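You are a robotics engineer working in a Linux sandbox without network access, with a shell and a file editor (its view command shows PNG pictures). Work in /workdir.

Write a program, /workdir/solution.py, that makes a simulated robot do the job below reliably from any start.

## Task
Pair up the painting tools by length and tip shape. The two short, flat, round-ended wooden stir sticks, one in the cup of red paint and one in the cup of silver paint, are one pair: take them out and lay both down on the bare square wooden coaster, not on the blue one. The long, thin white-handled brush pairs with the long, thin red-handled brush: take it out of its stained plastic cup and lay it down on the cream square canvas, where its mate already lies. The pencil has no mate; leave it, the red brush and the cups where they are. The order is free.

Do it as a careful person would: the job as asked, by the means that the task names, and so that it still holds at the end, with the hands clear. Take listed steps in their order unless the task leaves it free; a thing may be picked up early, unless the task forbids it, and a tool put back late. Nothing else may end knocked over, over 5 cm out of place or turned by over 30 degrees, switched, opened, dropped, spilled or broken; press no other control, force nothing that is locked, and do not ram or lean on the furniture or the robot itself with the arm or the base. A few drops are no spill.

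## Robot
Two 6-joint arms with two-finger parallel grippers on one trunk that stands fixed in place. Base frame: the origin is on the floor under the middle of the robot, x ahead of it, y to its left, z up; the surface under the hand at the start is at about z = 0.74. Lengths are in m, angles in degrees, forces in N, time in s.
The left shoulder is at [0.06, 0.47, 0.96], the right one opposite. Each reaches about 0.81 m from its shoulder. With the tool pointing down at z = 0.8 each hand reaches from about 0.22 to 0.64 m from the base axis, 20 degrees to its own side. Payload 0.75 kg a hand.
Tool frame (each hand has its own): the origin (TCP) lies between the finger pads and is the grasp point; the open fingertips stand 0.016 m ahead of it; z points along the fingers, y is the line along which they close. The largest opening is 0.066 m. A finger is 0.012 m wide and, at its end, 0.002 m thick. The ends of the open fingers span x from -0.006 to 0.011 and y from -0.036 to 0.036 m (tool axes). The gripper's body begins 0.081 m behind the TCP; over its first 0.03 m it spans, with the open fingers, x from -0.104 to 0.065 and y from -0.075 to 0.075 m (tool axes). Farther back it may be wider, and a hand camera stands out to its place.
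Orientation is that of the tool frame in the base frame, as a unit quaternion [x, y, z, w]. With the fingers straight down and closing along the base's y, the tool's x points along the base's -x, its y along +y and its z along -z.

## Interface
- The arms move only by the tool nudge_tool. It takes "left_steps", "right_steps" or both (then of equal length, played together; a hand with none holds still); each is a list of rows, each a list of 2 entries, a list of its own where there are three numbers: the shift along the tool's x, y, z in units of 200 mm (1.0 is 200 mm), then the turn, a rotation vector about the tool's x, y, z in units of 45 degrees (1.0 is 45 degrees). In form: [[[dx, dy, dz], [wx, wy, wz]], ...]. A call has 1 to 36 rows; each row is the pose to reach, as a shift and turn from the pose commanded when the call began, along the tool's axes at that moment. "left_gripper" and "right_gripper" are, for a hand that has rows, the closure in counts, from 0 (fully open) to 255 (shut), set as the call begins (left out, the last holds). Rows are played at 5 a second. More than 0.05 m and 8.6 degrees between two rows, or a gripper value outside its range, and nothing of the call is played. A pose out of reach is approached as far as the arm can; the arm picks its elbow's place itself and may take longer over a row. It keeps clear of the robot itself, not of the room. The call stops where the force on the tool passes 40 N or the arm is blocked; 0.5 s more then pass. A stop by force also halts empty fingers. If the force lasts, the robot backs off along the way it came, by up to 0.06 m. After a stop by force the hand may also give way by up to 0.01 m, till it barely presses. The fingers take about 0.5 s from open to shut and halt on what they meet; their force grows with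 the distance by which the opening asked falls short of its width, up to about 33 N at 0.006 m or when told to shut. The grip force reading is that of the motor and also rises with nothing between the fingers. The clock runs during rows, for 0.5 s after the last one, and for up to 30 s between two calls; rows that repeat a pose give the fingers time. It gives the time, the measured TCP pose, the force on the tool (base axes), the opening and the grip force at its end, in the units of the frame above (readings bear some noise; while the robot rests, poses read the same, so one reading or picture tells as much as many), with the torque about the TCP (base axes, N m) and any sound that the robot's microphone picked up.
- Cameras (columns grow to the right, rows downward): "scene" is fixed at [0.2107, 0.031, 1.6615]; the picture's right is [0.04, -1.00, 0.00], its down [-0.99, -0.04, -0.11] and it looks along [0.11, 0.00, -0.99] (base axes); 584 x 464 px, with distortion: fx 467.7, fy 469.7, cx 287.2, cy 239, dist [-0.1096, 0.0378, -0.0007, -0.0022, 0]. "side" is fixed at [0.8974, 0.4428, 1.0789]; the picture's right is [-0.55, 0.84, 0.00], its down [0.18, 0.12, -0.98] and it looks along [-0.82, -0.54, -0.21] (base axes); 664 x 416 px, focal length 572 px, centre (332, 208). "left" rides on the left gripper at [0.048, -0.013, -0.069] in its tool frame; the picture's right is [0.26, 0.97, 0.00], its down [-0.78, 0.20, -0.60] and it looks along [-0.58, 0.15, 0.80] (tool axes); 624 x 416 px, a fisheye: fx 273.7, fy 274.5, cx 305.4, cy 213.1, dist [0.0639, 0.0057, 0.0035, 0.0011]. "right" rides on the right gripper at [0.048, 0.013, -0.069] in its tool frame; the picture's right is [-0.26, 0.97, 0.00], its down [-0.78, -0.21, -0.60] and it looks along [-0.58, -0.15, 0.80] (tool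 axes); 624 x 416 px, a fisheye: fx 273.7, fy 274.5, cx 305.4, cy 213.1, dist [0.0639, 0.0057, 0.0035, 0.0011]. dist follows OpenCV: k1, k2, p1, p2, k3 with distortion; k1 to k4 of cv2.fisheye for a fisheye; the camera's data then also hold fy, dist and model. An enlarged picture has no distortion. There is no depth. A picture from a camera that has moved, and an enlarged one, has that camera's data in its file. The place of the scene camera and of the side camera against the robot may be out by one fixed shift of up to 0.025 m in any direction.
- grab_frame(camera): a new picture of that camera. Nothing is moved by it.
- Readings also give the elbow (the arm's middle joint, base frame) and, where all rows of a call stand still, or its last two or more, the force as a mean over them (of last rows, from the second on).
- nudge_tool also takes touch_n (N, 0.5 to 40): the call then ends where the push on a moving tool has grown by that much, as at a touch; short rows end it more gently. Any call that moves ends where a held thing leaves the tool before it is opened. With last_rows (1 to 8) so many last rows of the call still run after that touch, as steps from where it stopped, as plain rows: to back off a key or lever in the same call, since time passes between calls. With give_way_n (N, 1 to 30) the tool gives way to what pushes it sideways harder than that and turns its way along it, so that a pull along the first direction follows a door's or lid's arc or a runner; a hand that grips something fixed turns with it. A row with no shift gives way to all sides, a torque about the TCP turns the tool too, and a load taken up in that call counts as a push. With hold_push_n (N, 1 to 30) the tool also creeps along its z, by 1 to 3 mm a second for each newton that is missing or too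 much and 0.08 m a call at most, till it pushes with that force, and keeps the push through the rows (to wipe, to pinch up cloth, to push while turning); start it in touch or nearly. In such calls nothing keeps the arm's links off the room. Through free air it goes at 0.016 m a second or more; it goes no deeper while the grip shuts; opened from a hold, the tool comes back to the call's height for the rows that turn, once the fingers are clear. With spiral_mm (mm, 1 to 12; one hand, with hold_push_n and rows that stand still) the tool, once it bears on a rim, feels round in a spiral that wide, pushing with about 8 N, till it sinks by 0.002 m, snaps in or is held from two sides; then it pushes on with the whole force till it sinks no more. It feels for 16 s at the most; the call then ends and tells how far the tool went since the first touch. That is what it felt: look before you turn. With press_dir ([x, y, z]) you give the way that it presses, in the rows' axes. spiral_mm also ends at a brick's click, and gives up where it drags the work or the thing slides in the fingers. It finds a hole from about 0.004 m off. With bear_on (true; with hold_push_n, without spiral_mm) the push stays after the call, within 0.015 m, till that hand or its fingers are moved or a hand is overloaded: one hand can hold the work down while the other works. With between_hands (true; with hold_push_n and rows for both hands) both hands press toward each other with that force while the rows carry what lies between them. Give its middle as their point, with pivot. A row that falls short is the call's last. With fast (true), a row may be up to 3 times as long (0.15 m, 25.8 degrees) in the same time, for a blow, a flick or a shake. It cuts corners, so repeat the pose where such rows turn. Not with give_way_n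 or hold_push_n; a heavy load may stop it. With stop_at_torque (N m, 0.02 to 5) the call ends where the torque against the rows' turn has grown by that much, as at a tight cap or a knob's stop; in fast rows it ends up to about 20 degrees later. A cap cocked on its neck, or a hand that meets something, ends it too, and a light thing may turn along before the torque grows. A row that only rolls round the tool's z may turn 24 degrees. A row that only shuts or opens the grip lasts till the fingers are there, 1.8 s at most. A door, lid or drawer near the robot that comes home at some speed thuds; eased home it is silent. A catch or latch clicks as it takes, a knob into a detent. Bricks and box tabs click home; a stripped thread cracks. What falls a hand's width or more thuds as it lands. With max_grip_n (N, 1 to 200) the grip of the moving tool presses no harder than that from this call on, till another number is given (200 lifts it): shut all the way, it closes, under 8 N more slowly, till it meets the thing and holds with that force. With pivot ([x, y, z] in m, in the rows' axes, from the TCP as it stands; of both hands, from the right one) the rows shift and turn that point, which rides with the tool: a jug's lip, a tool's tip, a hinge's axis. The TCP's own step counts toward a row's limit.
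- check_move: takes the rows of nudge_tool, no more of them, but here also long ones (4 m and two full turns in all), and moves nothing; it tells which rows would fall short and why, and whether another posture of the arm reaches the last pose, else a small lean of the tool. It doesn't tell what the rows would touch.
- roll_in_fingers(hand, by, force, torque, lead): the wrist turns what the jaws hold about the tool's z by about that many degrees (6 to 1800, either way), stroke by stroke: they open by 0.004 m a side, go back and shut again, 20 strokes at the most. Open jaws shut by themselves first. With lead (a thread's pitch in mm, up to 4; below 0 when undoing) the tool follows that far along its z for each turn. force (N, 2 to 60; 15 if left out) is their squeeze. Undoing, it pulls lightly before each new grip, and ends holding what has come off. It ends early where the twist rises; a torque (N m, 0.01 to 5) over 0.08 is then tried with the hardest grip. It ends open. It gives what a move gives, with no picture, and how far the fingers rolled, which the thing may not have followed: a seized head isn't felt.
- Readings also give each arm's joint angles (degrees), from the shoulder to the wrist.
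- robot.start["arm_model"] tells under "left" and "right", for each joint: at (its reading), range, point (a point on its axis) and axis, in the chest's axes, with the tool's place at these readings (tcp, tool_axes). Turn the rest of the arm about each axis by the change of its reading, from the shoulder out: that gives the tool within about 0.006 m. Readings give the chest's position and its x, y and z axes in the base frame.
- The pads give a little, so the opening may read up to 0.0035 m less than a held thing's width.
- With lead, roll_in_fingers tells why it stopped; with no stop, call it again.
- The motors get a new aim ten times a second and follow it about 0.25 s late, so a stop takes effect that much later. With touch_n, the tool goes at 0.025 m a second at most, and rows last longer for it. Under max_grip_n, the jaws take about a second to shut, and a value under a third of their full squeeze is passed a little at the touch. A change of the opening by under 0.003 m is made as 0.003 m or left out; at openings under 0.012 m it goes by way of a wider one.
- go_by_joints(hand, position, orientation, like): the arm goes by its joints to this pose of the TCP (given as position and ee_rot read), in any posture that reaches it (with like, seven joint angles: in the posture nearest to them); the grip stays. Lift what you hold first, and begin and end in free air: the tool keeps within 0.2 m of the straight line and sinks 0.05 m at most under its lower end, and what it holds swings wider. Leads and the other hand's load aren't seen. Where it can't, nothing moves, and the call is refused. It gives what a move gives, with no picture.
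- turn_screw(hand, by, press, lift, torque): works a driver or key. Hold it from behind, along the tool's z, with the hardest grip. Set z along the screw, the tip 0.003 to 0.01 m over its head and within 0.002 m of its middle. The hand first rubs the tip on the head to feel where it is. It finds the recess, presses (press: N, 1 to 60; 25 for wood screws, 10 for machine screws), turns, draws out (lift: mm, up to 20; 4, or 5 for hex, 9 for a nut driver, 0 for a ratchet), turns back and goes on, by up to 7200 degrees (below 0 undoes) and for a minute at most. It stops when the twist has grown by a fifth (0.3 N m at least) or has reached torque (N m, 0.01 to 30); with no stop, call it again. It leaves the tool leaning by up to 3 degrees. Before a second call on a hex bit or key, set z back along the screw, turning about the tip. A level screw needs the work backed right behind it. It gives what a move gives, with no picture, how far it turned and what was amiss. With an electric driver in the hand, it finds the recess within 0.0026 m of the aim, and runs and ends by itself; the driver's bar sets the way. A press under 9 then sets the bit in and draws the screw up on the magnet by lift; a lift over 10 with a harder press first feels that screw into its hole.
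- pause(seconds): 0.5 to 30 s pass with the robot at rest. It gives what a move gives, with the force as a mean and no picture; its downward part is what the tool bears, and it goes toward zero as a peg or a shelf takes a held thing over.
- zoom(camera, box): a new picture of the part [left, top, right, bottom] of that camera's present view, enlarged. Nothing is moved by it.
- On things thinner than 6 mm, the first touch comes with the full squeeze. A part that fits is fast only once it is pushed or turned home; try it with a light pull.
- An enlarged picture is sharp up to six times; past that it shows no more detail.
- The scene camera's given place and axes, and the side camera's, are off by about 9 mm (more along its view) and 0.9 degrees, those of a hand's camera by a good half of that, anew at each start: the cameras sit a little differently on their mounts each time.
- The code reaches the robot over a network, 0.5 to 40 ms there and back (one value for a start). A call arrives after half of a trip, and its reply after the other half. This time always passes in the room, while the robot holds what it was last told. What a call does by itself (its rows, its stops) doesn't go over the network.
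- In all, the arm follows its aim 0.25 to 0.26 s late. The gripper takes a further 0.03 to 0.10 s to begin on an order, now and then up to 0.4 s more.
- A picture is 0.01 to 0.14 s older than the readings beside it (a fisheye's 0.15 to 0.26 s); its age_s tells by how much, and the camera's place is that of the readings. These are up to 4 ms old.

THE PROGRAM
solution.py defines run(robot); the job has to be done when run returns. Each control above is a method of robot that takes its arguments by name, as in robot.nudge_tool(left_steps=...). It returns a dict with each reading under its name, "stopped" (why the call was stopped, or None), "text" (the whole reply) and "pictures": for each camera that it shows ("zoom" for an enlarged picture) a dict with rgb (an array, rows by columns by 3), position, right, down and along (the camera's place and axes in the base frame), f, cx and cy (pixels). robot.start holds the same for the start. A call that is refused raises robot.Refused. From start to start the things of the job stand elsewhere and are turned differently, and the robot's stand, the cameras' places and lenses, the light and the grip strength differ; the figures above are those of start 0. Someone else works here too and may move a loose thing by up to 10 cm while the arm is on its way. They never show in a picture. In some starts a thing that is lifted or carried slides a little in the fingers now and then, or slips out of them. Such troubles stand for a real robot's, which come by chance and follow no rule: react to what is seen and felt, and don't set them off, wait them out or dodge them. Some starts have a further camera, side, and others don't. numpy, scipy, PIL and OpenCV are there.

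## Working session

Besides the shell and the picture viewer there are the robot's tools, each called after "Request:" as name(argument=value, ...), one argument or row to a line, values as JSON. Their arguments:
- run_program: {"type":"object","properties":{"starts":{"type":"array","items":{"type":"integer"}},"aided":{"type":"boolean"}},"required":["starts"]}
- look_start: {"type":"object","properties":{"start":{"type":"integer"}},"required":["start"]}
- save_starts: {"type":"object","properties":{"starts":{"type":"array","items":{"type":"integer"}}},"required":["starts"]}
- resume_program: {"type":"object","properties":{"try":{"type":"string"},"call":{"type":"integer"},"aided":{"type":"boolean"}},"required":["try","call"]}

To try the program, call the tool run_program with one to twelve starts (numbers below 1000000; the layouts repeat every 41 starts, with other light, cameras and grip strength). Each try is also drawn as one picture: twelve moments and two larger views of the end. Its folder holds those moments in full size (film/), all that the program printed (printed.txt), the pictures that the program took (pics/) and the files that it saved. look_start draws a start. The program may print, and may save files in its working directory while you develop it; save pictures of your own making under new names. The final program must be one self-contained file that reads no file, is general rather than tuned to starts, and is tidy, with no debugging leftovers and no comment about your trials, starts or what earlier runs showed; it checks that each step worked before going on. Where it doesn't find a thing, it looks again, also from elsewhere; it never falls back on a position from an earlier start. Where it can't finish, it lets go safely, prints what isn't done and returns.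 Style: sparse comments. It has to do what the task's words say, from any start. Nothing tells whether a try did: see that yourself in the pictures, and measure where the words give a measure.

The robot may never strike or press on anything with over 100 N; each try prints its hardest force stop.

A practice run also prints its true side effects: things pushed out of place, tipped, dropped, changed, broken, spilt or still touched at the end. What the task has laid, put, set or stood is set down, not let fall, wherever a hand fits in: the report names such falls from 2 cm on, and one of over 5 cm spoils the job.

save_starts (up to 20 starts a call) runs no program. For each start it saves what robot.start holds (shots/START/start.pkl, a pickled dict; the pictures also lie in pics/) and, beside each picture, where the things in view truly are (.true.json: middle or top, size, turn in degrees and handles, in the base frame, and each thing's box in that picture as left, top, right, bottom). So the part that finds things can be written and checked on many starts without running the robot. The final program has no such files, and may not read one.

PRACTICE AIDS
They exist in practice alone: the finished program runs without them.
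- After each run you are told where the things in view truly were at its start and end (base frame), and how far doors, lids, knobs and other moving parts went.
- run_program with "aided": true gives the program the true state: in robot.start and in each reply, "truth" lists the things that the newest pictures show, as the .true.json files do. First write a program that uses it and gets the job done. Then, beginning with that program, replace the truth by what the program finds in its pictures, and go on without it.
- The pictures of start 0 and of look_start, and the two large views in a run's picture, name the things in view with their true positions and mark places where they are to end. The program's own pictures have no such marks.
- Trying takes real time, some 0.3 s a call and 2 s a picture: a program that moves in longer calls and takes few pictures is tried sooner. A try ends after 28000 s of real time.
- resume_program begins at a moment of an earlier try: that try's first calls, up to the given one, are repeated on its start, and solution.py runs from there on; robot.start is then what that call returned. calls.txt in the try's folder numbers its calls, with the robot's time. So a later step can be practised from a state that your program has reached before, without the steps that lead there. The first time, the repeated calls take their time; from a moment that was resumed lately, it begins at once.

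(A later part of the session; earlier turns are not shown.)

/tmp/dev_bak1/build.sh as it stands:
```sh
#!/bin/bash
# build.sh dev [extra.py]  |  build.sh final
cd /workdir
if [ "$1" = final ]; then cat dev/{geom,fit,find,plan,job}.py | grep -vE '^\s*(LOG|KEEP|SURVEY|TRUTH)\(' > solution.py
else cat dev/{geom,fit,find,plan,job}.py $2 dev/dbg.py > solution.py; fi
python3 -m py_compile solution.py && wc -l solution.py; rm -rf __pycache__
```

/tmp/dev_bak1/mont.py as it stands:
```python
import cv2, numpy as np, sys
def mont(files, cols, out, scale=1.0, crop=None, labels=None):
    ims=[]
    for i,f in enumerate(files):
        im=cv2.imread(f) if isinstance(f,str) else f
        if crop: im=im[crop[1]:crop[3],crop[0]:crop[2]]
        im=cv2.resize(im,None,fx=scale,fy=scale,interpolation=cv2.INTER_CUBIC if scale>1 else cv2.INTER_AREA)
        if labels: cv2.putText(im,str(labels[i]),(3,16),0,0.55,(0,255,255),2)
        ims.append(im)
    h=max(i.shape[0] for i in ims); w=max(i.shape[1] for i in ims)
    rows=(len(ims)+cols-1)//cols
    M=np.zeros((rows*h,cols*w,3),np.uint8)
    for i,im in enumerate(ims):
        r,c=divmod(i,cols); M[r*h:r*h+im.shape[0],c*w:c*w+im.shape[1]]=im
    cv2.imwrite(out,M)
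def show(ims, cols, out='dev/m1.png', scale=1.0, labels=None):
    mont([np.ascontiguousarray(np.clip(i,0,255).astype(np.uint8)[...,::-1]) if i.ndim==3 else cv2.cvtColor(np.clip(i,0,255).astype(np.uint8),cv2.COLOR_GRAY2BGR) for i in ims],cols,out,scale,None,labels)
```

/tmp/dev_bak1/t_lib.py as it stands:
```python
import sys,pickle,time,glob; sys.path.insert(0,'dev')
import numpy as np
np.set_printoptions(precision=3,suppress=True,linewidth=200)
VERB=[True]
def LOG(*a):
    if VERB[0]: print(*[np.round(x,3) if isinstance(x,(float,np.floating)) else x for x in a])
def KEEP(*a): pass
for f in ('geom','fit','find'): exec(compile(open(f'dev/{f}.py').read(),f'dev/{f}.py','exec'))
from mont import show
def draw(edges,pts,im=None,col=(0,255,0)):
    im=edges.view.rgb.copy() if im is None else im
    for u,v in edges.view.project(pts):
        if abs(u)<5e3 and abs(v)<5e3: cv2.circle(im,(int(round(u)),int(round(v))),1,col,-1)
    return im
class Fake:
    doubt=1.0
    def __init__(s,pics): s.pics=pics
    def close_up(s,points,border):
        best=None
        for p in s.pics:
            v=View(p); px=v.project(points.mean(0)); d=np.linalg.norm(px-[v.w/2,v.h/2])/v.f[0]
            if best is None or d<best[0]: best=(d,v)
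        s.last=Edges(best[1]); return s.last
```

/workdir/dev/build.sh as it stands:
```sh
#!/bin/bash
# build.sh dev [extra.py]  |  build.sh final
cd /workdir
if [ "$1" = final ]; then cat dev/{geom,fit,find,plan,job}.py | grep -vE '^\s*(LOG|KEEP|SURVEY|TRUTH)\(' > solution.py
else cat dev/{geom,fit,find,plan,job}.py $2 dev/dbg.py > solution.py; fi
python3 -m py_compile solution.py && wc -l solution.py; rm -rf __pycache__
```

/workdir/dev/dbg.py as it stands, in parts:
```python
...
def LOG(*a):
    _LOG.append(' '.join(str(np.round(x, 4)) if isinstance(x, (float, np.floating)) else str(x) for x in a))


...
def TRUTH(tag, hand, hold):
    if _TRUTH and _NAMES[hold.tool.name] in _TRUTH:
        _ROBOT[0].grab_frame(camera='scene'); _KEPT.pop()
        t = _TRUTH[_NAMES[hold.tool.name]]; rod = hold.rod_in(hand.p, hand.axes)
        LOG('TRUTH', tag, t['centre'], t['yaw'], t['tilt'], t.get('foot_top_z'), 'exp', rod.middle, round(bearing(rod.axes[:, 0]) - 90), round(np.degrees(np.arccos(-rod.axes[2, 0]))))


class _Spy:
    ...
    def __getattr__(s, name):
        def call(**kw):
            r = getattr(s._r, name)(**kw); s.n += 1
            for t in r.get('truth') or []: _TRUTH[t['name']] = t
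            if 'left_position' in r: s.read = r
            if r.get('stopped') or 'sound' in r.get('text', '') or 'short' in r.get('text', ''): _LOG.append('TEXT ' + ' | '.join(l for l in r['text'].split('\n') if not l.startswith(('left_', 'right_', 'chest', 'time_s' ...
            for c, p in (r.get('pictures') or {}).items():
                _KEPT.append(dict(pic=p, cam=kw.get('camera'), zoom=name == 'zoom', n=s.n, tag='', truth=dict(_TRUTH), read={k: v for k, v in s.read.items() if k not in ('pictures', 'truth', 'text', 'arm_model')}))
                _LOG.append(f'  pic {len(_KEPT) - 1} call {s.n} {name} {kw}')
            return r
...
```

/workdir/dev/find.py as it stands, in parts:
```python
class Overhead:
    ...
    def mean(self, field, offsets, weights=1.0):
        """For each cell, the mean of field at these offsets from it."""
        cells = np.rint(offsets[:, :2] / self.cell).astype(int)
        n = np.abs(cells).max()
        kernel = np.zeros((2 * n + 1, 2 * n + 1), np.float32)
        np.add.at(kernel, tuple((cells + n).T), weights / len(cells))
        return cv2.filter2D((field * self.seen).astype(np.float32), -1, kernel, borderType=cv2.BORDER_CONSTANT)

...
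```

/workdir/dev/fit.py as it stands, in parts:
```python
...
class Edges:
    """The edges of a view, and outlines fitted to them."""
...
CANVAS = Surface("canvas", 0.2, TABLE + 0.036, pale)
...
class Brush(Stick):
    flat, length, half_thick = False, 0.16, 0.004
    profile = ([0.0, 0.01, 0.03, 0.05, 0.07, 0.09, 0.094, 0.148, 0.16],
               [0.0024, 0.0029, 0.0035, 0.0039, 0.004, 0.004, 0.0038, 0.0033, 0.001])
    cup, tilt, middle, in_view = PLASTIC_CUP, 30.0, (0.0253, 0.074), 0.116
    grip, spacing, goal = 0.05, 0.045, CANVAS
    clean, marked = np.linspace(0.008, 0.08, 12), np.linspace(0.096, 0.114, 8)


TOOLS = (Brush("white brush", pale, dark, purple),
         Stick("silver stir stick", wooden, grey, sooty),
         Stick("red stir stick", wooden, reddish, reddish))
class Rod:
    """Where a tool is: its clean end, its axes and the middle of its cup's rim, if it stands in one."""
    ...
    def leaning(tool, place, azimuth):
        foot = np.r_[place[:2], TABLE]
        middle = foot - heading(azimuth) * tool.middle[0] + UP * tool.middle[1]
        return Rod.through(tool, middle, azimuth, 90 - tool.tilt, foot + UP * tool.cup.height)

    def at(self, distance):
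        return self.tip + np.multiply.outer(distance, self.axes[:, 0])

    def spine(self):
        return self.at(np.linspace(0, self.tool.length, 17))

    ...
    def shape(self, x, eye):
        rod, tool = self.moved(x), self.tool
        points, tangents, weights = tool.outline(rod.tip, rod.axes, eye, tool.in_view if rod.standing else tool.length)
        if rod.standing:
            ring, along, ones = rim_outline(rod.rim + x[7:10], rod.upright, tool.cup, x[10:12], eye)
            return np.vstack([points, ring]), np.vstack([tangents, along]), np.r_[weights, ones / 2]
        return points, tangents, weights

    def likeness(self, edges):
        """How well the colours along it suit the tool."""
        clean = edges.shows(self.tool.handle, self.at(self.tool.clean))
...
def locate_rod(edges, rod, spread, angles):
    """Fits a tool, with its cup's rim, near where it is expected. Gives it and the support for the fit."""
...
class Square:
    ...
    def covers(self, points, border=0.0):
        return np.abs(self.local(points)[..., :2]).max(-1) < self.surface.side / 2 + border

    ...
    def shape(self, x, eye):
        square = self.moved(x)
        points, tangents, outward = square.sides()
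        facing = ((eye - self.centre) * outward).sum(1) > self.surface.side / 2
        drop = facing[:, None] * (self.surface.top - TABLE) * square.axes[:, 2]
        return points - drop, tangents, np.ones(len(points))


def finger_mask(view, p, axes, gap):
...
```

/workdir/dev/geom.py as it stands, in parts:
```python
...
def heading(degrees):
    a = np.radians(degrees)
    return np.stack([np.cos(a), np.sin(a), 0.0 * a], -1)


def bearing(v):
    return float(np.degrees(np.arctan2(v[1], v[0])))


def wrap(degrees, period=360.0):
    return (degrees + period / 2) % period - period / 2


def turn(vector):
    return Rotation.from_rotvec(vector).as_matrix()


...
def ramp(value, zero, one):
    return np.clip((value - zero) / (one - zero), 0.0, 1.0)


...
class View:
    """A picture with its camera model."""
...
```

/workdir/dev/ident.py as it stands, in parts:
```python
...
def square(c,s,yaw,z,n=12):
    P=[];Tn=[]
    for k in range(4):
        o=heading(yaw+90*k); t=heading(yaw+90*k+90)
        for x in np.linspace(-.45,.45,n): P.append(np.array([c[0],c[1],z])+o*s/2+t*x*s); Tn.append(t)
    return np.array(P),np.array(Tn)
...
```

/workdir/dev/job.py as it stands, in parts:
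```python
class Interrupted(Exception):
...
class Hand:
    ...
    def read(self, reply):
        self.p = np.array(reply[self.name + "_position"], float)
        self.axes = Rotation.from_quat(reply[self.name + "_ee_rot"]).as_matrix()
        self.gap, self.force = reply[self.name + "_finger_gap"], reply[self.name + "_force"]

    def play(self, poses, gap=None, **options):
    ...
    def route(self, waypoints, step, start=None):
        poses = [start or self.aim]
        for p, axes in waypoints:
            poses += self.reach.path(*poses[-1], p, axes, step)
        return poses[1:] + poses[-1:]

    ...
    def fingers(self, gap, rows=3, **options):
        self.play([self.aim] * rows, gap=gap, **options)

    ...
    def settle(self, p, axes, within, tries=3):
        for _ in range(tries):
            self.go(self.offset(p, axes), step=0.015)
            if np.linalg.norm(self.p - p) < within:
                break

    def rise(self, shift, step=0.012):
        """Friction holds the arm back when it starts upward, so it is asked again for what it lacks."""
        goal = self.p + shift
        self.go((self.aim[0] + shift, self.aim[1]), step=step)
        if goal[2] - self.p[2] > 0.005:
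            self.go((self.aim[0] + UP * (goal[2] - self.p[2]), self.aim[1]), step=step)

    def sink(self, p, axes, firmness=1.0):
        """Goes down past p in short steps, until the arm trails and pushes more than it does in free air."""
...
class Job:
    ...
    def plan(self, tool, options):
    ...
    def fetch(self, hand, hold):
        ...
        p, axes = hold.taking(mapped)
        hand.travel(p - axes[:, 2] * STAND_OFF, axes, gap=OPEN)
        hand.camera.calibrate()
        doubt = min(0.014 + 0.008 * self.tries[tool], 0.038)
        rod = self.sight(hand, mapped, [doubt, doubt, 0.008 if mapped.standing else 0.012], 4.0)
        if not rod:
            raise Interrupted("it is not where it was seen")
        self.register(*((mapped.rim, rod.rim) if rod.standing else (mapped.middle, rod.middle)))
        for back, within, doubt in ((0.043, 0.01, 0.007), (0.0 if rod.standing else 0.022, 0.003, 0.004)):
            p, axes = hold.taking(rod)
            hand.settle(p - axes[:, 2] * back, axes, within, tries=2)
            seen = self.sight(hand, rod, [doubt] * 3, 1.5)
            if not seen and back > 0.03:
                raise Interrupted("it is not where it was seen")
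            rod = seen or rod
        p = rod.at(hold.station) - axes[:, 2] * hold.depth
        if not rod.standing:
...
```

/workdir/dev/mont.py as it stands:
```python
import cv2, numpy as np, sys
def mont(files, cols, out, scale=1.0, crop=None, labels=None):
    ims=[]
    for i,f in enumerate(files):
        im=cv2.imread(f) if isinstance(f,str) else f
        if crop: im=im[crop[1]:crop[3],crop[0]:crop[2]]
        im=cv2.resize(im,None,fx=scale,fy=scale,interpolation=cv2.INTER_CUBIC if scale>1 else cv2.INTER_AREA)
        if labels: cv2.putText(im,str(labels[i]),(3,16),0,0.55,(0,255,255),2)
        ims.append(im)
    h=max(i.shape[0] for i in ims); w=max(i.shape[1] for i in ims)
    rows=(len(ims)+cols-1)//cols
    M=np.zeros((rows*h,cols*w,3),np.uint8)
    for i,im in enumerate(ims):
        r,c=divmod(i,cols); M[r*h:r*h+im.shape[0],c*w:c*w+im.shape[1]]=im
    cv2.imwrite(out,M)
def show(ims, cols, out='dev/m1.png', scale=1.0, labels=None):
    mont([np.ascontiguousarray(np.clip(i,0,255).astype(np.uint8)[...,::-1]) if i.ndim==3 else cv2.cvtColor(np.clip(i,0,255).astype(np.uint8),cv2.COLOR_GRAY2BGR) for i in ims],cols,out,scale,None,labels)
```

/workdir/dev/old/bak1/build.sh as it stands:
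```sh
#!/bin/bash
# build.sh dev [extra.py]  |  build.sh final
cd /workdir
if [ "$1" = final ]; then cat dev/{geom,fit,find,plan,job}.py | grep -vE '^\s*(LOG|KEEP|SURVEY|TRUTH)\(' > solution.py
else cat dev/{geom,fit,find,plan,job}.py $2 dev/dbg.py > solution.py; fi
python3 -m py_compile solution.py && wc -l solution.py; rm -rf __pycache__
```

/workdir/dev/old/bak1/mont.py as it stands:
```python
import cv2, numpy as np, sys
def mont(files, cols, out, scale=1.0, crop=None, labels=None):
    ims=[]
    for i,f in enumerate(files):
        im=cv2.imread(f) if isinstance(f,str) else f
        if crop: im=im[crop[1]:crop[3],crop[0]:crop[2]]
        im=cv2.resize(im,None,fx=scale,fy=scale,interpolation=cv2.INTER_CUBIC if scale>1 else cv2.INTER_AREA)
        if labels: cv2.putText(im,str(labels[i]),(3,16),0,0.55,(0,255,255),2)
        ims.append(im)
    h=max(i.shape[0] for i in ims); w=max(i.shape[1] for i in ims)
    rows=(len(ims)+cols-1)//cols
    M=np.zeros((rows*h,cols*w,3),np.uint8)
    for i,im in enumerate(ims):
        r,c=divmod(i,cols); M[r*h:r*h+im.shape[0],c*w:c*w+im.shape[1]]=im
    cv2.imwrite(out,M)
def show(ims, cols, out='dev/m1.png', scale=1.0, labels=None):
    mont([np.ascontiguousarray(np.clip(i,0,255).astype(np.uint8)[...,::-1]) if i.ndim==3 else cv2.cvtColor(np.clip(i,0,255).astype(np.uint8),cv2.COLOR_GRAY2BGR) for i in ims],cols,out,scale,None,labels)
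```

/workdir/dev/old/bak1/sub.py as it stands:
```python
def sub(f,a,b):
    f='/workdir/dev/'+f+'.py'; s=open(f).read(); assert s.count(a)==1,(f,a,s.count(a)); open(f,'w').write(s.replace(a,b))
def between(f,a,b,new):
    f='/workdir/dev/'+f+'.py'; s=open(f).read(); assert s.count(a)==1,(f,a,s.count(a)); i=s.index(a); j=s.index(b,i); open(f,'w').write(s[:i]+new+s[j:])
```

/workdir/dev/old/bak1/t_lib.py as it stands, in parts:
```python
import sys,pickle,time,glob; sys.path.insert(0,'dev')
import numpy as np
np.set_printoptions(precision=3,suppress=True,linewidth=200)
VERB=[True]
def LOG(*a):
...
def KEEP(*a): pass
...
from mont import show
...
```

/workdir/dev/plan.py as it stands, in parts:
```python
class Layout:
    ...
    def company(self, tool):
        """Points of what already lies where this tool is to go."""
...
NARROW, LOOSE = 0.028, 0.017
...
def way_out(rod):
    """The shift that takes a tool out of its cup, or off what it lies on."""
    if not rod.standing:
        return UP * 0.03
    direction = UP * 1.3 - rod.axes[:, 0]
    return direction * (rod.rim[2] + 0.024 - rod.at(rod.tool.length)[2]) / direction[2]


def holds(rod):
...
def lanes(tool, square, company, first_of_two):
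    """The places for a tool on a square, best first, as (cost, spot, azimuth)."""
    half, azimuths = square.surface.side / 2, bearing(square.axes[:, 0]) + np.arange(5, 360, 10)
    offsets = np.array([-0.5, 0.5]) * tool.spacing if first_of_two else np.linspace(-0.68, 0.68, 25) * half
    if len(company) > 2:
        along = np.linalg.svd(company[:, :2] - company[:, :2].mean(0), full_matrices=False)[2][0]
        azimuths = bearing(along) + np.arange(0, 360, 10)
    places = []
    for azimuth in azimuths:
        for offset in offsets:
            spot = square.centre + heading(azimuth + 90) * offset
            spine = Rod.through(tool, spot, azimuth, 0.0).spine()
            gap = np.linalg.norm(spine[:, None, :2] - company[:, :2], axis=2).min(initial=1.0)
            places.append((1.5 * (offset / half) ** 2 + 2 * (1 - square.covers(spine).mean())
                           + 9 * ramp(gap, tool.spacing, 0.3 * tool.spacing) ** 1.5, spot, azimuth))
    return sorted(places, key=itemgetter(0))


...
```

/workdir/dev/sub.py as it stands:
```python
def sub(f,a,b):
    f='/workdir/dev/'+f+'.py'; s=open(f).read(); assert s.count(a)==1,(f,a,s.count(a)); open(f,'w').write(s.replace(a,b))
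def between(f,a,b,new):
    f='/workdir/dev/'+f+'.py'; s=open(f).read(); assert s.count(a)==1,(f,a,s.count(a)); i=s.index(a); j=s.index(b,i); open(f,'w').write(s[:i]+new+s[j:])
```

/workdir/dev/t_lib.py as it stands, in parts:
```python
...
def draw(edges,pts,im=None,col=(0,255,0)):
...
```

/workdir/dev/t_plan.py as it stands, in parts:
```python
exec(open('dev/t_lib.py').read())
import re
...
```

View /workdir/dev/m1.png

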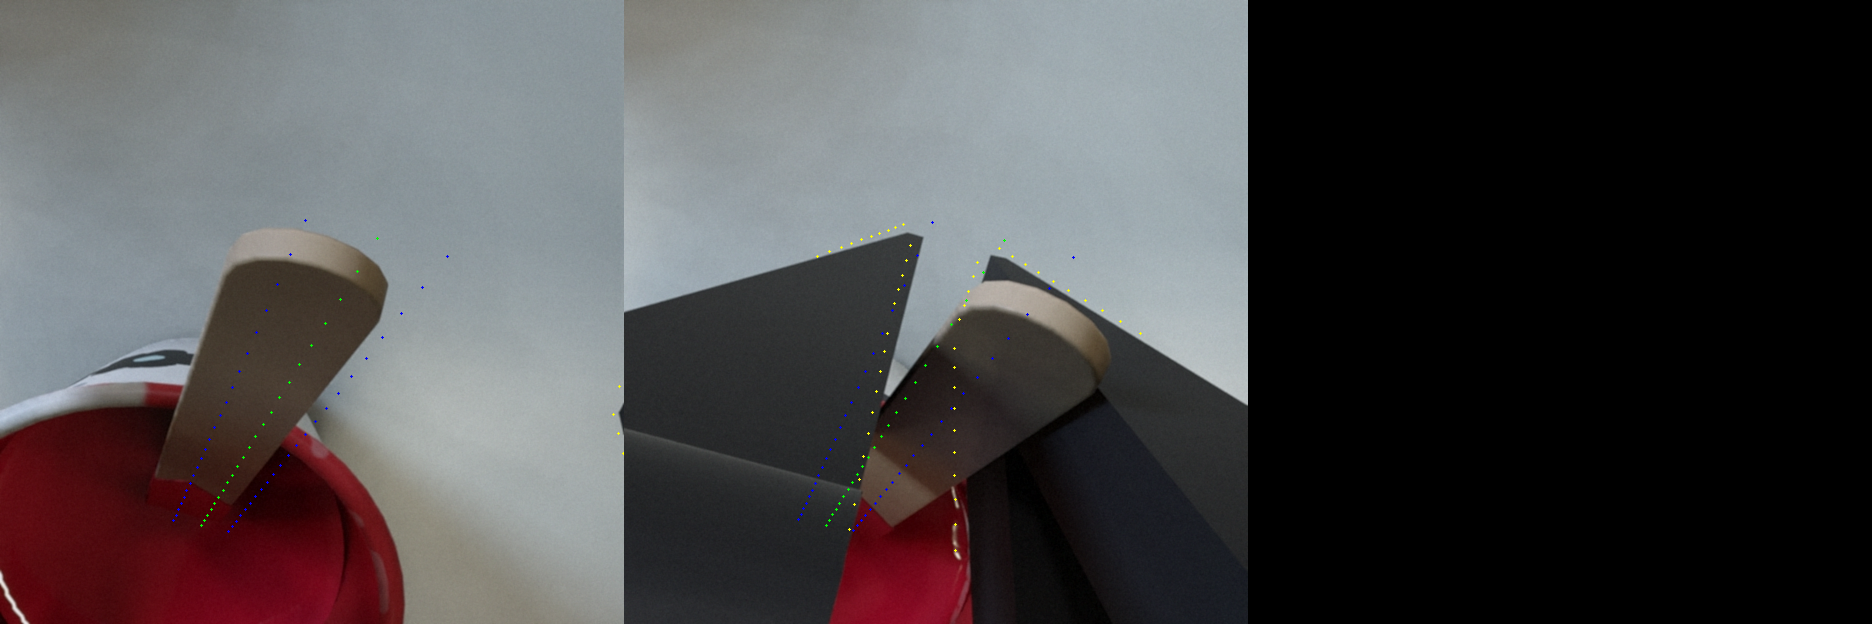

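```bash
cd /workdir; cat > /tmp/refit.py <<'E'
exec(open('dev/t_lib.py').read())
def edges_of(k,mount,hand):
    rd=k['read']; p=np.array(rd[hand+'_position']); A=Rotation.from_quat(rd[hand+'_ee_rot']).as_matrix()
    v=View(k['pic']); v.origin=v.origin+A@mount[:3]; v.axes=turn(A@mount[3:])@v.axes
    return Edges(v,finger_mask(v,p,A,rd[hand+'_finger_gap'])),p,A
M=pickle.load(open('runs/010_start21/log.pkl','rb')); L=pickle.load(open('runs/013_start21/log.pkl','rb'))
S=[k for k in M if k['tag'].startswith('sight red')]; mount=S[-1]['mount']
t=TOOLS[2]; rod=Rod.leaning(t,np.array([0.343,0.099,0.791])+heading(38)*t.middle[0],38); ims=[]
for k,sp,an in zip(S+L[:1],([.022,.022,.008],[.007]*3,[.004]*3,[.004]*3),(4,1.5,1.5,1.5)):
    e,p,A=edges_of(k,mount,'left'); rod,s=locate_rod(e,rod,sp,an)
    print('grip point',rod.at(0.02)*1e3,'in tool',A.T@(rod.at(0.02)-p)*1e3,'along',A.T@rod.axes[:,0],'roll',np.degrees(rod.axes[:,2]@A[:,1]))
    ims.append(draw(e,rod.shape(np.zeros(12),e.view.origin)[0]))
show(ims,3,scale=1)
E
python3 /tmp/refit.py
```

```text
  rod red stir stick [  6.415 -15.03   -3.664] [-2.489 -1.609 -0.504 -4.949] 0.861 0.827 like 1.0
grip point [331.34   71.987 817.407] in tool [  4.141 -10.951  98.358] along [-0.759 -0.042  0.65 ] roll 5.823315088178467
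  rod red stir stick [ 0.547  2.621 -2.491] [ 0.752 -0.182  0.323 -6.882] 0.967 0.665 like 0.869
grip point [331.934  74.09  814.513] in tool [-3.056  3.694 51.385] along [-0.775  0.009  0.632] roll 6.535786032352229
  rod red stir stick [-0.741  2.941  1.33 ] [-0.112  0.227  0.305  0.285] 0.916 0.449 like 0.67
grip point [331.42   76.912 816.014] in tool [-0.636  1.886  0.957] along [-0.764  0.009  0.645] roll -0.0699203390300682
  rod red stir stick [0.873 0.065 2.488] [ 0.131 -0.956  0.03   1.218] 0.912 0.545 like 0.74
grip point [331.879  76.903 817.917] in tool [-1.221 -4.641 -2.357] along [-0.773 -0.022  0.634] roll -0.3977153052287759
```

View /workdir/dev/m1.png

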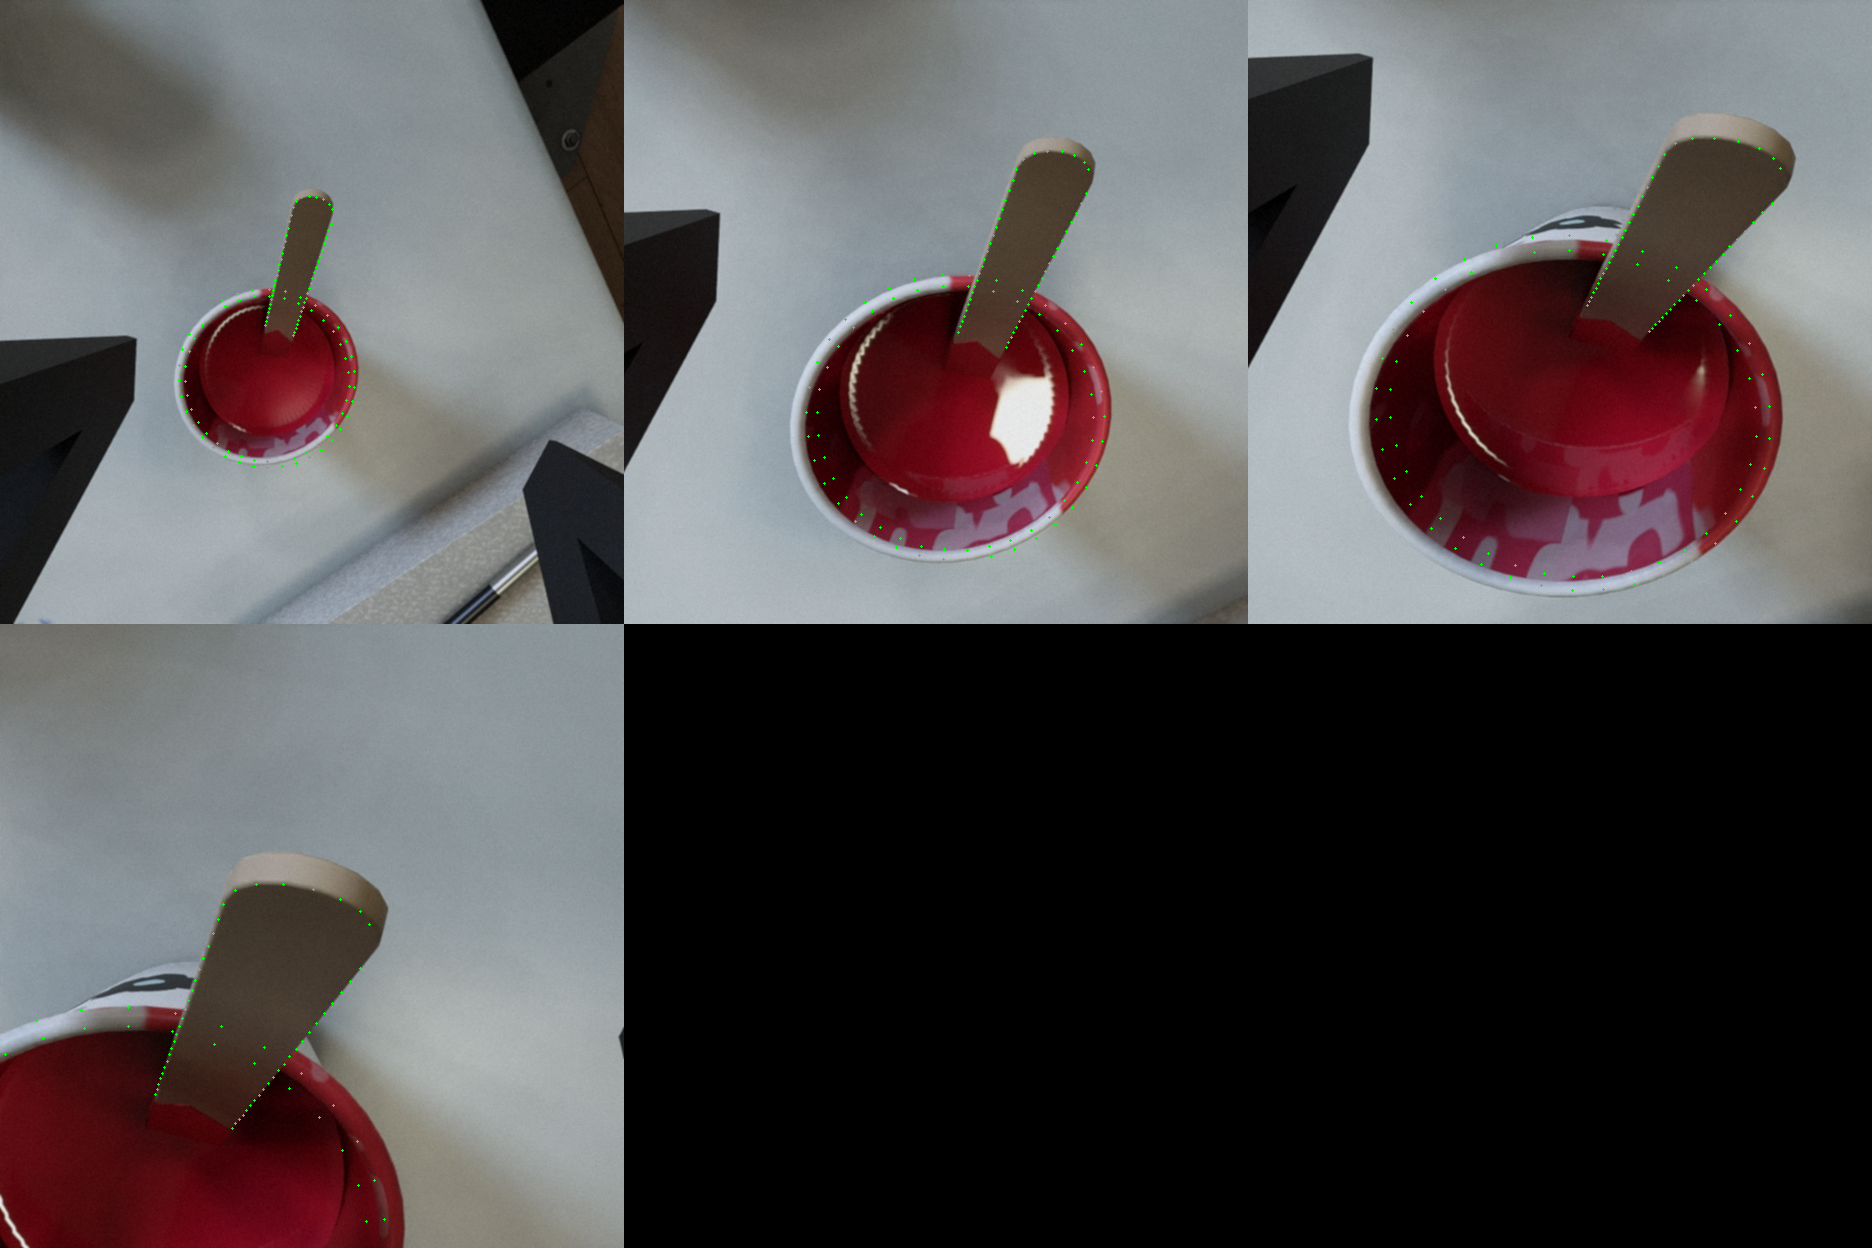

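```bash
cd /workdir; python3 - <<'E'
exec(open('dev/sub.py').read())
sub('job','''    def rise(self, shift, step=0.012):''','''    def centre(self, p):
        """Brings the fingers round p, closely from side to side: a stick that one finger pushes along the rim rolls."""
        for _ in range(6):
            error = self.axes.T @ (p - self.p)
            LOG('  centre', error * 1e3)
            wrong = np.abs(error) > (0.006, 0.0012, 0.005)
            if not wrong.any():
                break
            self.go((self.aim[0] + self.axes @ (error * wrong * (0.7, 1.0, 0.7)), self.aim[1]))

    def rise(self, shift, step=0.012):''')
sub('job','(0.0 if rod.standing else 0.022, 0.003, 0.004)','(0.0 if rod.standing else 0.022, 0.007, 0.004)')
sub('job','''        if not rod.standing:
            hand.fingers(NARROW + 0.0003 * abs(hold.skew))
            hand.sink(p, axes, 1.0 + 0.3 * self.tries[tool])
        elif np.linalg.norm(p - hand.p) > 0.003:
            hand.settle(p, axes, 0.0025)
''','''        if rod.standing:
            hand.centre(p)
        else:
            hand.fingers(NARROW + 0.0003 * abs(hold.skew))
            hand.sink(p, axes, 1.0 + 0.3 * self.tries[tool])
        TRUTH('open', hand, hold)
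''')
sub('plan','''            gap = np.linalg.norm(spine[:, None, :2] - company[:, :2], axis=2).min(initial=1.0)
            places.append((1.5 * (offset / half) ** 2 + 2 * (1 - square.covers(spine).mean())
                           + 9 * ramp(gap, tool.spacing, 0.3 * tool.spacing) ** 1.5, spot, azimuth))
''','''            gap = (np.linalg.norm(spine[:, None, :2] - company[:, :2], axis=2) / needed).min(initial=1.0)
            places.append((1.5 * (offset / half) ** 2 + 6 * ramp(abs(offset) / half, 0.35, 0.7) ** 2
                           + 2 * (1 - square.covers(spine).mean()) + 9 * ramp(gap, 1.0, 0.3) ** 1.5, spot, azimuth))
''')
sub('plan','''    places = []
    for azimuth in azimuths:''','''    needed = tool.spacing * np.linspace(1.2, 0.6, 17).clip(max=1.0)[:, None]
    places = []
    for azimuth in azimuths:''')
sub('fit','0.05, 0.045, CANVAS','0.05, 0.042, CANVAS')
sub('dbg',"round(np.degrees(np.arccos(-rod.axes[2, 0]))))","round(np.degrees(np.arccos(-rod.axes[2, 0]))), 'across', round(wrap(t['yaw'] - bearing(hand.axes[:, 1]), 180)))")
E
cat > dev/drops.py <<'E'


_go, _carry, _dropped = Hand.go, Job.carry, set()


def _carry_drop(self, plan):
    tool = plan.hold.tool
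    if tool in _dropped:
        return _carry(self, plan)
    _dropped.add(tool)
    rng = np.random.default_rng(int(abs(plan.hand.p[0]) * 1e4) + 1)

    def go(hand, *waypoints, step=0.03, **options):
        if len(waypoints) < 4:
            return _go(hand, *waypoints, step=step, **options)
        k = int(rng.uniform(0.1, 1.0) * len(waypoints))
        hand.play(hand.route(waypoints[:max(k, 1)], step))
        LOG('DROP', tool.name, k, len(waypoints), hand.p)
        hand.hold = None
        hand.play(hand.route(waypoints[k:k + 3], step), gap=0.02)
        raise Interrupted('test drop')
    Hand.go = go
    try:
        _carry(self, plan)
    finally:
        Hand.go = _go


Job.carry = _carry_drop
E
dev/build.sh dev dev/drops.py
```

```text
1549 solution.py
```

Request:
run_program(
  starts=[21,16,13,20],
  aided=true,
)

```text
start 21: the program crashed; ended at 81 s after 58 calls; force stops 0; side effects: flat brush was pushed out of place; flat brush is still touched; white brush was dropped, not set down; art brush was let fall 6 cm into its place; picture: runs/014_start21/film.png
truly, at the start (base frame, m): red stir stick middle [0.346, 0.089, 0.791], turned -45.0 degrees; square coaster middle [0.537, -0.028, 0.743], turned -140.0 degrees; silver stir stick middle [0.383, -0.077, 0.791], turned 11.0 degrees; art brush middle [0.554, 0.208, 0.814], turned 110.0 degrees; stretched canvas middle [0.36, 0.3, 0.758], turned -90.0 degrees; silver paint cup middle [0.38, -0.06, 0.768], turned -90.0 degrees; craft brush middle [0.398, 0.3, 0.78], turned -90.0 degrees; pencil middle [0.35, -0.15, 0.744], turned -90.0 degrees; red paint cup middle [0.36, 0.1, 0.768], turned -30.0 degrees; stained cup middle [0.53, 0.2, 0.771], turned -90.0 degrees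; sponge middle [0.545, -0.175, 0.756]; gold paint flip lid middle [0.582, 0.396, 0.836], turned to -0.0 degrees (shut 0.0, open 150.0); gold paint cap middle [0.582, 0.396, 0.824], turned -1.0 degrees; gold paint bottle middle [0.582, 0.396, 0.784], turned -1.0 degrees; pearl paint flip lid middle [0.607, 0.452, 0.836], turned to -0.0 degrees (shut 0.0, open 150.0); pearl paint cap middle [0.607, 0.452, 0.824], turned -5.0 degrees
truly, at the end (base frame, m): red stir stick middle [0.346, 0.089, 0.791], turned -45.0 degrees; square coaster middle [0.537, -0.028, 0.743], turned -140.0 degrees; silver stir stick middle [0.383, -0.077, 0.791], turned 11.0 degrees; art brush middle [0.565, 0.271, 0.744], turned -75.0 degrees; stretched canvas middle [0.36, 0.303, 0.758], turned -90.0 degrees; craft brush middle [0.392, 0.302, 0.81], turned -88.0 degrees; stained cup middle [0.528, 0.2, 0.771], turned -92.0 degrees; red paint cup middle [0.36, 0.1, 0.768], turned -30.0 degrees; gold paint cap middle [0.582, 0.396, 0.824], turned -1.0 degrees; gold paint flip lid middle [0.582, 0.396, 0.836], turned to -0.0 degrees (shut 0.0, open 150.0); gold paint bottle middle [0.582, 0.396, 0.784], turned -1.0 degrees; pearl paint flip lid middle [0.607, 0.452, 0.836], turned to -0.0 degrees (shut 0.0, open 150.0); pearl paint bottle middle [0.607, 0.452, 0.784], turned -5.0 degrees; black paint flip lid middle [0.505, -0.685, 0.836], turned to -0.0 degrees (shut 0.0, open 150.0); black paint cap middle [0.505, -0.685, 0.824], turned -115.0 degrees; white paint flip lid middle [0.551, -0.65, 0.836], turned to -0.0 degrees (shut 0.0, open 150.0)
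truly, parts that move: gold paint flip lid turns from 0 (shut) to 150 (open) degrees: -0 at the start, -0 to -0 on the way, -0 at the end; pearl paint flip lid turns from 0 (shut) to 150 (open) degrees: -0 at the start, -0 to -0 on the way, -0 at the end; black paint flip lid turns from 0 (shut) to 150 (open) degrees: -0 at the start, -0 to -0 on the way, -0 at the end; white paint flip lid turns from 0 (shut) to 150 (open) degrees: -0 at the start, -0 to -0 on the way, -0 at the end; blue paint flip lid turns from 0 (shut) to 150 (open) degrees: -0 at the start, -0 to -0 on the way, -0 at the end; kitchen scale tare button slides from 0 (shut) to 2 (open) mm: -0 at the start, -0 to -0 on the way, -0 at the end
white brush: test drop
Traceback (most recent call last):
  File "solution.py", line 1546, in run
    _run(_ROBOT[0])
    ~~~~^^^^^^^^^^^
  File "solution.py", line 1456, in run
    Job(robot).work()
    ~~~~~~~~~~~~~~~^^
  File "solution.py", line 1449, in work
    self.move(*grip)
    ~~~~~~~~~^^^^^^^
  File "solution.py", line 1418, in move
    step(hand)
    ~~~~^^^^^^
  File "solution.py", line 1378, in deliver
    square, level = (refind_coaster if tool.goal is COASTER else refind_canvas)(hand.camera, mapped)
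                    ~~~~~~~~~~~~~~~~~~~~~~~~~~~~~~~~~~~~~~~~~~~~~~~~~~~~~~~~~~~^^^^^^^^^^^^^^^^^^^^^
  File "solution.py", line 705, in refind_canvas
    LOG('  marks', top.points[cell] - canvas.centre, matched[cell], seen[cell])
                                                     ~~~~~~~^^^^^^
TypeError: 'float' object is not subscriptable

start 16: the program crashed; ended at 84 s after 59 calls; force stops 0; side effects: flat brush was pushed out of place; flat brush is still touched; white brush was dropped, not set down; art brush was let fall 9 cm into its place; picture: runs/014_start16/film.png
truly, at the start (base frame, m): red stir stick middle [0.346, 0.039, 0.791], turned -45.0 degrees; square coaster middle [0.492, -0.013, 0.743], turned 156.0 degrees; silver stir stick middle [0.383, -0.127, 0.791], turned 11.0 degrees; art brush middle [0.554, 0.158, 0.814], turned 110.0 degrees; stretched canvas middle [0.36, 0.25, 0.758], turned -90.0 degrees; silver paint cup middle [0.38, -0.11, 0.768], turned -90.0 degrees; red paint cup middle [0.36, 0.05, 0.768], turned -30.0 degrees; pencil middle [0.35, -0.2, 0.744], turned -90.0 degrees; craft brush middle [0.398, 0.25, 0.78], turned -90.0 degrees; sponge middle [0.545, -0.225, 0.756]; stained cup middle [0.53, 0.15, 0.771], turned -90.0 degrees; gold paint flip lid middle [0.582, 0.346, 0.836], turned to -0.0 degrees (shut 0.0, open 150.0); gold paint cap middle [0.582, 0.346, 0.824], turned -1.0 degrees; pearl paint flip lid middle [0.607, 0.402, 0.836], turned to -0.0 degrees (shut 0.0, open 150.0); gold paint bottle middle [0.582, 0.346, 0.784], turned -1.0 degrees; sanding block middle [0.645, -0.225, 0.755], turned -86.0 degrees
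truly, at the end (base frame, m): red stir stick middle [0.346, 0.039, 0.791], turned -45.0 degrees; square coaster middle [0.492, -0.013, 0.743], turned 156.0 degrees; silver stir stick middle [0.383, -0.127, 0.791], turned 11.0 degrees; art brush middle [0.601, 0.172, 0.744], turned 151.0 degrees; stretched canvas middle [0.358, 0.25, 0.758], turned -90.0 degrees; craft brush middle [0.372, 0.253, 0.819], turned -84.0 degrees; stained cup middle [0.525, 0.148, 0.771], turned -93.0 degrees; red paint cup middle [0.36, 0.05, 0.768], turned -30.0 degrees; gold paint cap middle [0.582, 0.346, 0.824], turned -1.0 degrees; gold paint flip lid middle [0.582, 0.346, 0.836], turned to -0.0 degrees (shut 0.0, open 150.0); gold paint bottle middle [0.582, 0.346, 0.784], turned -1.0 degrees; pearl paint flip lid middle [0.607, 0.402, 0.836], turned to -0.0 degrees (shut 0.0, open 150.0); pearl paint cap middle [0.607, 0.402, 0.824], turned -5.0 degrees; pearl paint bottle middle [0.607, 0.402, 0.784], turned -5.0 degrees; black paint flip lid middle [0.505, -0.735, 0.836], turned to -0.0 degrees (shut 0.0, open 150.0); black paint cap middle [0.505, -0.735, 0.824], turned -115.0 degrees
truly, parts that move: gold paint flip lid turns from 0 (shut) to 150 (open) degrees: -0 at the start, -0 to -0 on the way, -0 at the end; pearl paint flip lid turns from 0 (shut) to 150 (open) degrees: -0 at the start, -0 to -0 on the way, -0 at the end; black paint flip lid turns from 0 (shut) to 150 (open) degrees: -0 at the start, -0 to -0 on the way, -0 at the end; white paint flip lid turns from 0 (shut) to 150 (open) degrees: -0 at the start, -0 to -0 on the way, -0 at the end; kitchen scale tare button slides from 0 (shut) to 2 (open) mm: -0 at the start, -0 to -0 on the way, -0 at the end
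white brush: test drop
Traceback (most recent call last):
  File "solution.py", line 1546, in run
    _run(_ROBOT[0])
    ~~~~^^^^^^^^^^^
  File "solution.py", line 1456, in run
    Job(robot).work()
    ~~~~~~~~~~~~~~~^^
  File "solution.py", line 1449, in work
    self.move(*grip)
    ~~~~~~~~~^^^^^^^
  File "solution.py", line 1418, in move
    step(hand)
    ~~~~^^^^^^
  File "solution.py", line 1378, in deliver
    square, level = (refind_coaster if tool.goal is COASTER else refind_canvas)(hand.camera, mapped)
                    ~~~~~~~~~~~~~~~~~~~~~~~~~~~~~~~~~~~~~~~~~~~~~~~~~~~~~~~~~~~^^^^^^^^^^^^^^^^^^^^^
  File "solution.py", line 705, in refind_canvas
    LOG('  marks', top.points[cell] - canvas.centre, matched[cell], seen[cell])
                                                     ~~~~~~~^^^^^^
TypeError: 'float' object is not subscriptable

start 13: the program ran to its end; ended at 775 s after 571 calls; force stops 0; side effects: none; picture: runs/014_start13/film.png
truly, at the start (base frame, m): red stir stick middle [0.296, -0.011, 0.791], turned -45.0 degrees; square coaster middle [0.579, -0.06, 0.743], turned -34.0 degrees; silver stir stick middle [0.333, -0.177, 0.791], turned 11.0 degrees; art brush middle [0.504, 0.108, 0.814], turned 110.0 degrees; stretched canvas middle [0.31, 0.2, 0.758], turned -90.0 degrees; craft brush middle [0.348, 0.2, 0.78], turned -90.0 degrees; gold paint flip lid middle [0.532, 0.296, 0.836], turned to -0.0 degrees (shut 0.0, open 150.0); gold paint cap middle [0.532, 0.296, 0.824], turned -1.0 degrees; stained cup middle [0.48, 0.1, 0.771], turned -90.0 degrees; silver paint cup middle [0.33, -0.16, 0.768], turned -90.0 degrees; gold paint bottle middle [0.532, 0.296, 0.784], turned -1.0 degrees; pearl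 paint flip lid middle [0.557, 0.352, 0.836], turned to -0.0 degrees (shut 0.0, open 150.0); red paint cup middle [0.31, 0.0, 0.768], turned -30.0 degrees; pearl paint cap middle [0.557, 0.352, 0.824], turned -5.0 degrees; pencil middle [0.3, -0.25, 0.744], turned -90.0 degrees; pearl paint bottle middle [0.557, 0.352, 0.784], turned -5.0 degrees
truly, at the end (base frame, m): red stir stick middle [0.452, -0.046, 0.741], turned -58.0 degrees; square coaster middle [0.579, -0.06, 0.743], turned -34.0 degrees; silver stir stick middle [0.456, -0.144, 0.741], turned -23.0 degrees; art brush middle [0.304, 0.163, 0.78], turned 76.0 degrees; stretched canvas middle [0.31, 0.198, 0.758], turned -90.0 degrees; black paint flip lid middle [0.455, -0.785, 0.836], turned to -0.0 degrees (shut 0.0, open 150.0); kitchen scale tare button middle [0.458, -0.49, 0.759], slid to -0.0 (shut 0.0, open 0.002); black paint cap middle [0.455, -0.785, 0.824], turned -115.0 degrees; white paint flip lid middle [0.501, -0.75, 0.836], turned to -0.0 degrees (shut 0.0, open 150.0); white paint cap middle [0.501, -0.75, 0.824], turned -101.0 degrees; blue paint flip lid middle [0.547, -0.715, 0.836], turned to -0.0 degrees (shut 0.0, open 150.0); blue paint cap middle [0.547, -0.715, 0.824], turned -87.0 degrees; round blank middle [0.505, -0.605, 0.743], turned -90.0 degrees; black paint bottle middle [0.455, -0.785, 0.784], turned -115.0 degrees; white paint bottle middle [0.501, -0.75, 0.784], turned -101.0 degrees; blue paint bottle middle [0.547, -0.715, 0.784], turned -87.0 degrees
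truly, parts that move: gold paint flip lid turns from 0 (shut) to 150 (open) degrees: -0 at the start, -0 to -0 on the way, -0 at the end; pearl paint flip lid turns from 0 (shut) to 150 (open) degrees: -0 at the start, -0 to -0 on the way, -0 at the end; black paint flip lid turns from 0 (shut) to 150 (open) degrees: -0 at the start, -0 to -0 on the way, -0 at the end; kitchen scale tare button slides from 0 (shut) to 2 (open) mm: -0 at the start, -0 to -0 on the way, -0 at the end; white paint flip lid turns from 0 (shut) to 150 (open) degrees: -0 at the start, -0 to -0 on the way, -0 at the end; blue paint flip lid turns from 0 (shut) to 150 (open) degrees: -0 at the start, -0 to -0 on the way, -0 at the end; heat tool switch turns from 9 (shut) to -9 (open) degrees: 9 at the start, 9 to 9 on the way, 9 at the end
white brush: test drop
silver stir stick: test drop
silver stir stick: it is not where it was seen
silver stir stick: it is not where it was seen
silver stir stick: it is not where it was seen
silver stir stick: it is not where it was seen
silver stir stick: it is not where it was seen
silver stir stick: it is not where it was seen
red stir stick: test drop
red stir stick: it slipped out of the fingers
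red stir stick: the fingers missed it
red stir stick: it slipped out of the fingers
red stir stick: it slipped out of the fingers
red stir stick: it slipped out of the fingers
red stir stick: the fingers missed it
Not done: the silver stir stick is not seen lying on the wooden coaster.
Not done: the red stir stick is not seen lying on the wooden coaster.

start 20: the program ran to its end; ended at 334 s after 224 calls; force stops 0; side effects: none; picture: runs/014_start20/film.png
truly, at the start (base frame, m): red stir stick middle [0.296, 0.089, 0.791], turned -45.0 degrees; square coaster middle [0.548, 0.002, 0.743], turned 35.0 degrees; silver stir stick middle [0.333, -0.077, 0.791], turned 11.0 degrees; art brush middle [0.504, 0.208, 0.814], turned 110.0 degrees; stretched canvas middle [0.31, 0.3, 0.758], turned -90.0 degrees; silver paint cup middle [0.33, -0.06, 0.768], turned -90.0 degrees; pencil middle [0.3, -0.15, 0.744], turned -90.0 degrees; gold paint flip lid middle [0.532, 0.396, 0.836], turned to -0.0 degrees (shut 0.0, open 150.0); gold paint cap middle [0.532, 0.396, 0.824], turned -1.0 degrees; pearl paint flip lid middle [0.557, 0.452, 0.836], turned to -0.0 degrees (shut 0.0, open 150.0); red paint cup middle [0.31, 0.1, 0.768], turned -30.0 degrees; pearl paint cap middle [0.557, 0.452, 0.824], turned -5.0 degrees; sponge middle [0.495, -0.175, 0.756]; gold paint bottle middle [0.532, 0.396, 0.784], turned -1.0 degrees; craft brush middle [0.347, 0.3, 0.78], turned -90.0 degrees; pearl paint bottle middle [0.557, 0.452, 0.784], turned -5.0 degrees
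truly, at the end (base frame, m): red stir stick middle [0.553, -0.012, 0.747], turned 47.0 degrees; square coaster middle [0.547, 0.0, 0.743], turned 35.0 degrees; silver stir stick middle [0.564, 0.007, 0.747], turned 50.0 degrees; art brush middle [0.308, 0.264, 0.78], turned -66.0 degrees; stretched canvas middle [0.292, 0.3, 0.758], turned -92.0 degrees; black paint flip lid middle [0.455, -0.685, 0.836], turned to -0.0 degrees (shut 0.0, open 150.0); black paint cap middle [0.455, -0.685, 0.824], turned -115.0 degrees; white paint flip lid middle [0.501, -0.65, 0.836], turned to -0.0 degrees (shut 0.0, open 150.0); white paint cap middle [0.501, -0.65, 0.824], turned -101.0 degrees; black paint bottle middle [0.455, -0.685, 0.784], turned -115.0 degrees; blue paint flip lid middle [0.547, -0.615, 0.836], turned to -0.0 degrees (shut 0.0, open 150.0); blue paint cap middle [0.547, -0.615, 0.824], turned -87.0 degrees; white paint bottle middle [0.501, -0.65, 0.784], turned -101.0 degrees; pearl paint flip lid middle [0.557, 0.452, 0.836], turned to -0.0 degrees (shut 0.0, open 150.0); craft brush middle [0.325, 0.314, 0.78], turned -70.0 degrees; gold paint flip lid middle [0.532, 0.396, 0.836], turned to -0.0 degrees (shut 0.0, open 150.0)
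truly, parts that move: gold paint flip lid turns from 0 (shut) to 150 (open) degrees: -0 at the start, -0 to -0 on the way, -0 at the end; pearl paint flip lid turns from 0 (shut) to 150 (open) degrees: -0 at the start, -0 to -0 on the way, -0 at the end; spinner switch turns from 9 (shut) to -9 (open) degrees: 9 at the start, 9 to 9 on the way, 9 at the end; kitchen scale tare button slides from 0 (shut) to 2 (open) mm: -0 at the start, -0 to -0 on the way, -0 at the end; blue paint flip lid turns from 0 (shut) to 150 (open) degrees: -0 at the start, -0 to -0 on the way, -0 at the end; white paint flip lid turns from 0 (shut) to 150 (open) degrees: -0 at the start, -0 to -0 on the way, -0 at the end; black paint flip lid turns from 0 (shut) to 150 (open) degrees: -0 at the start, -0 to -0 on the way, -0 at the end
white brush: test drop
white brush: the fingers missed it
silver stir stick: test drop
red stir stick: test drop
```

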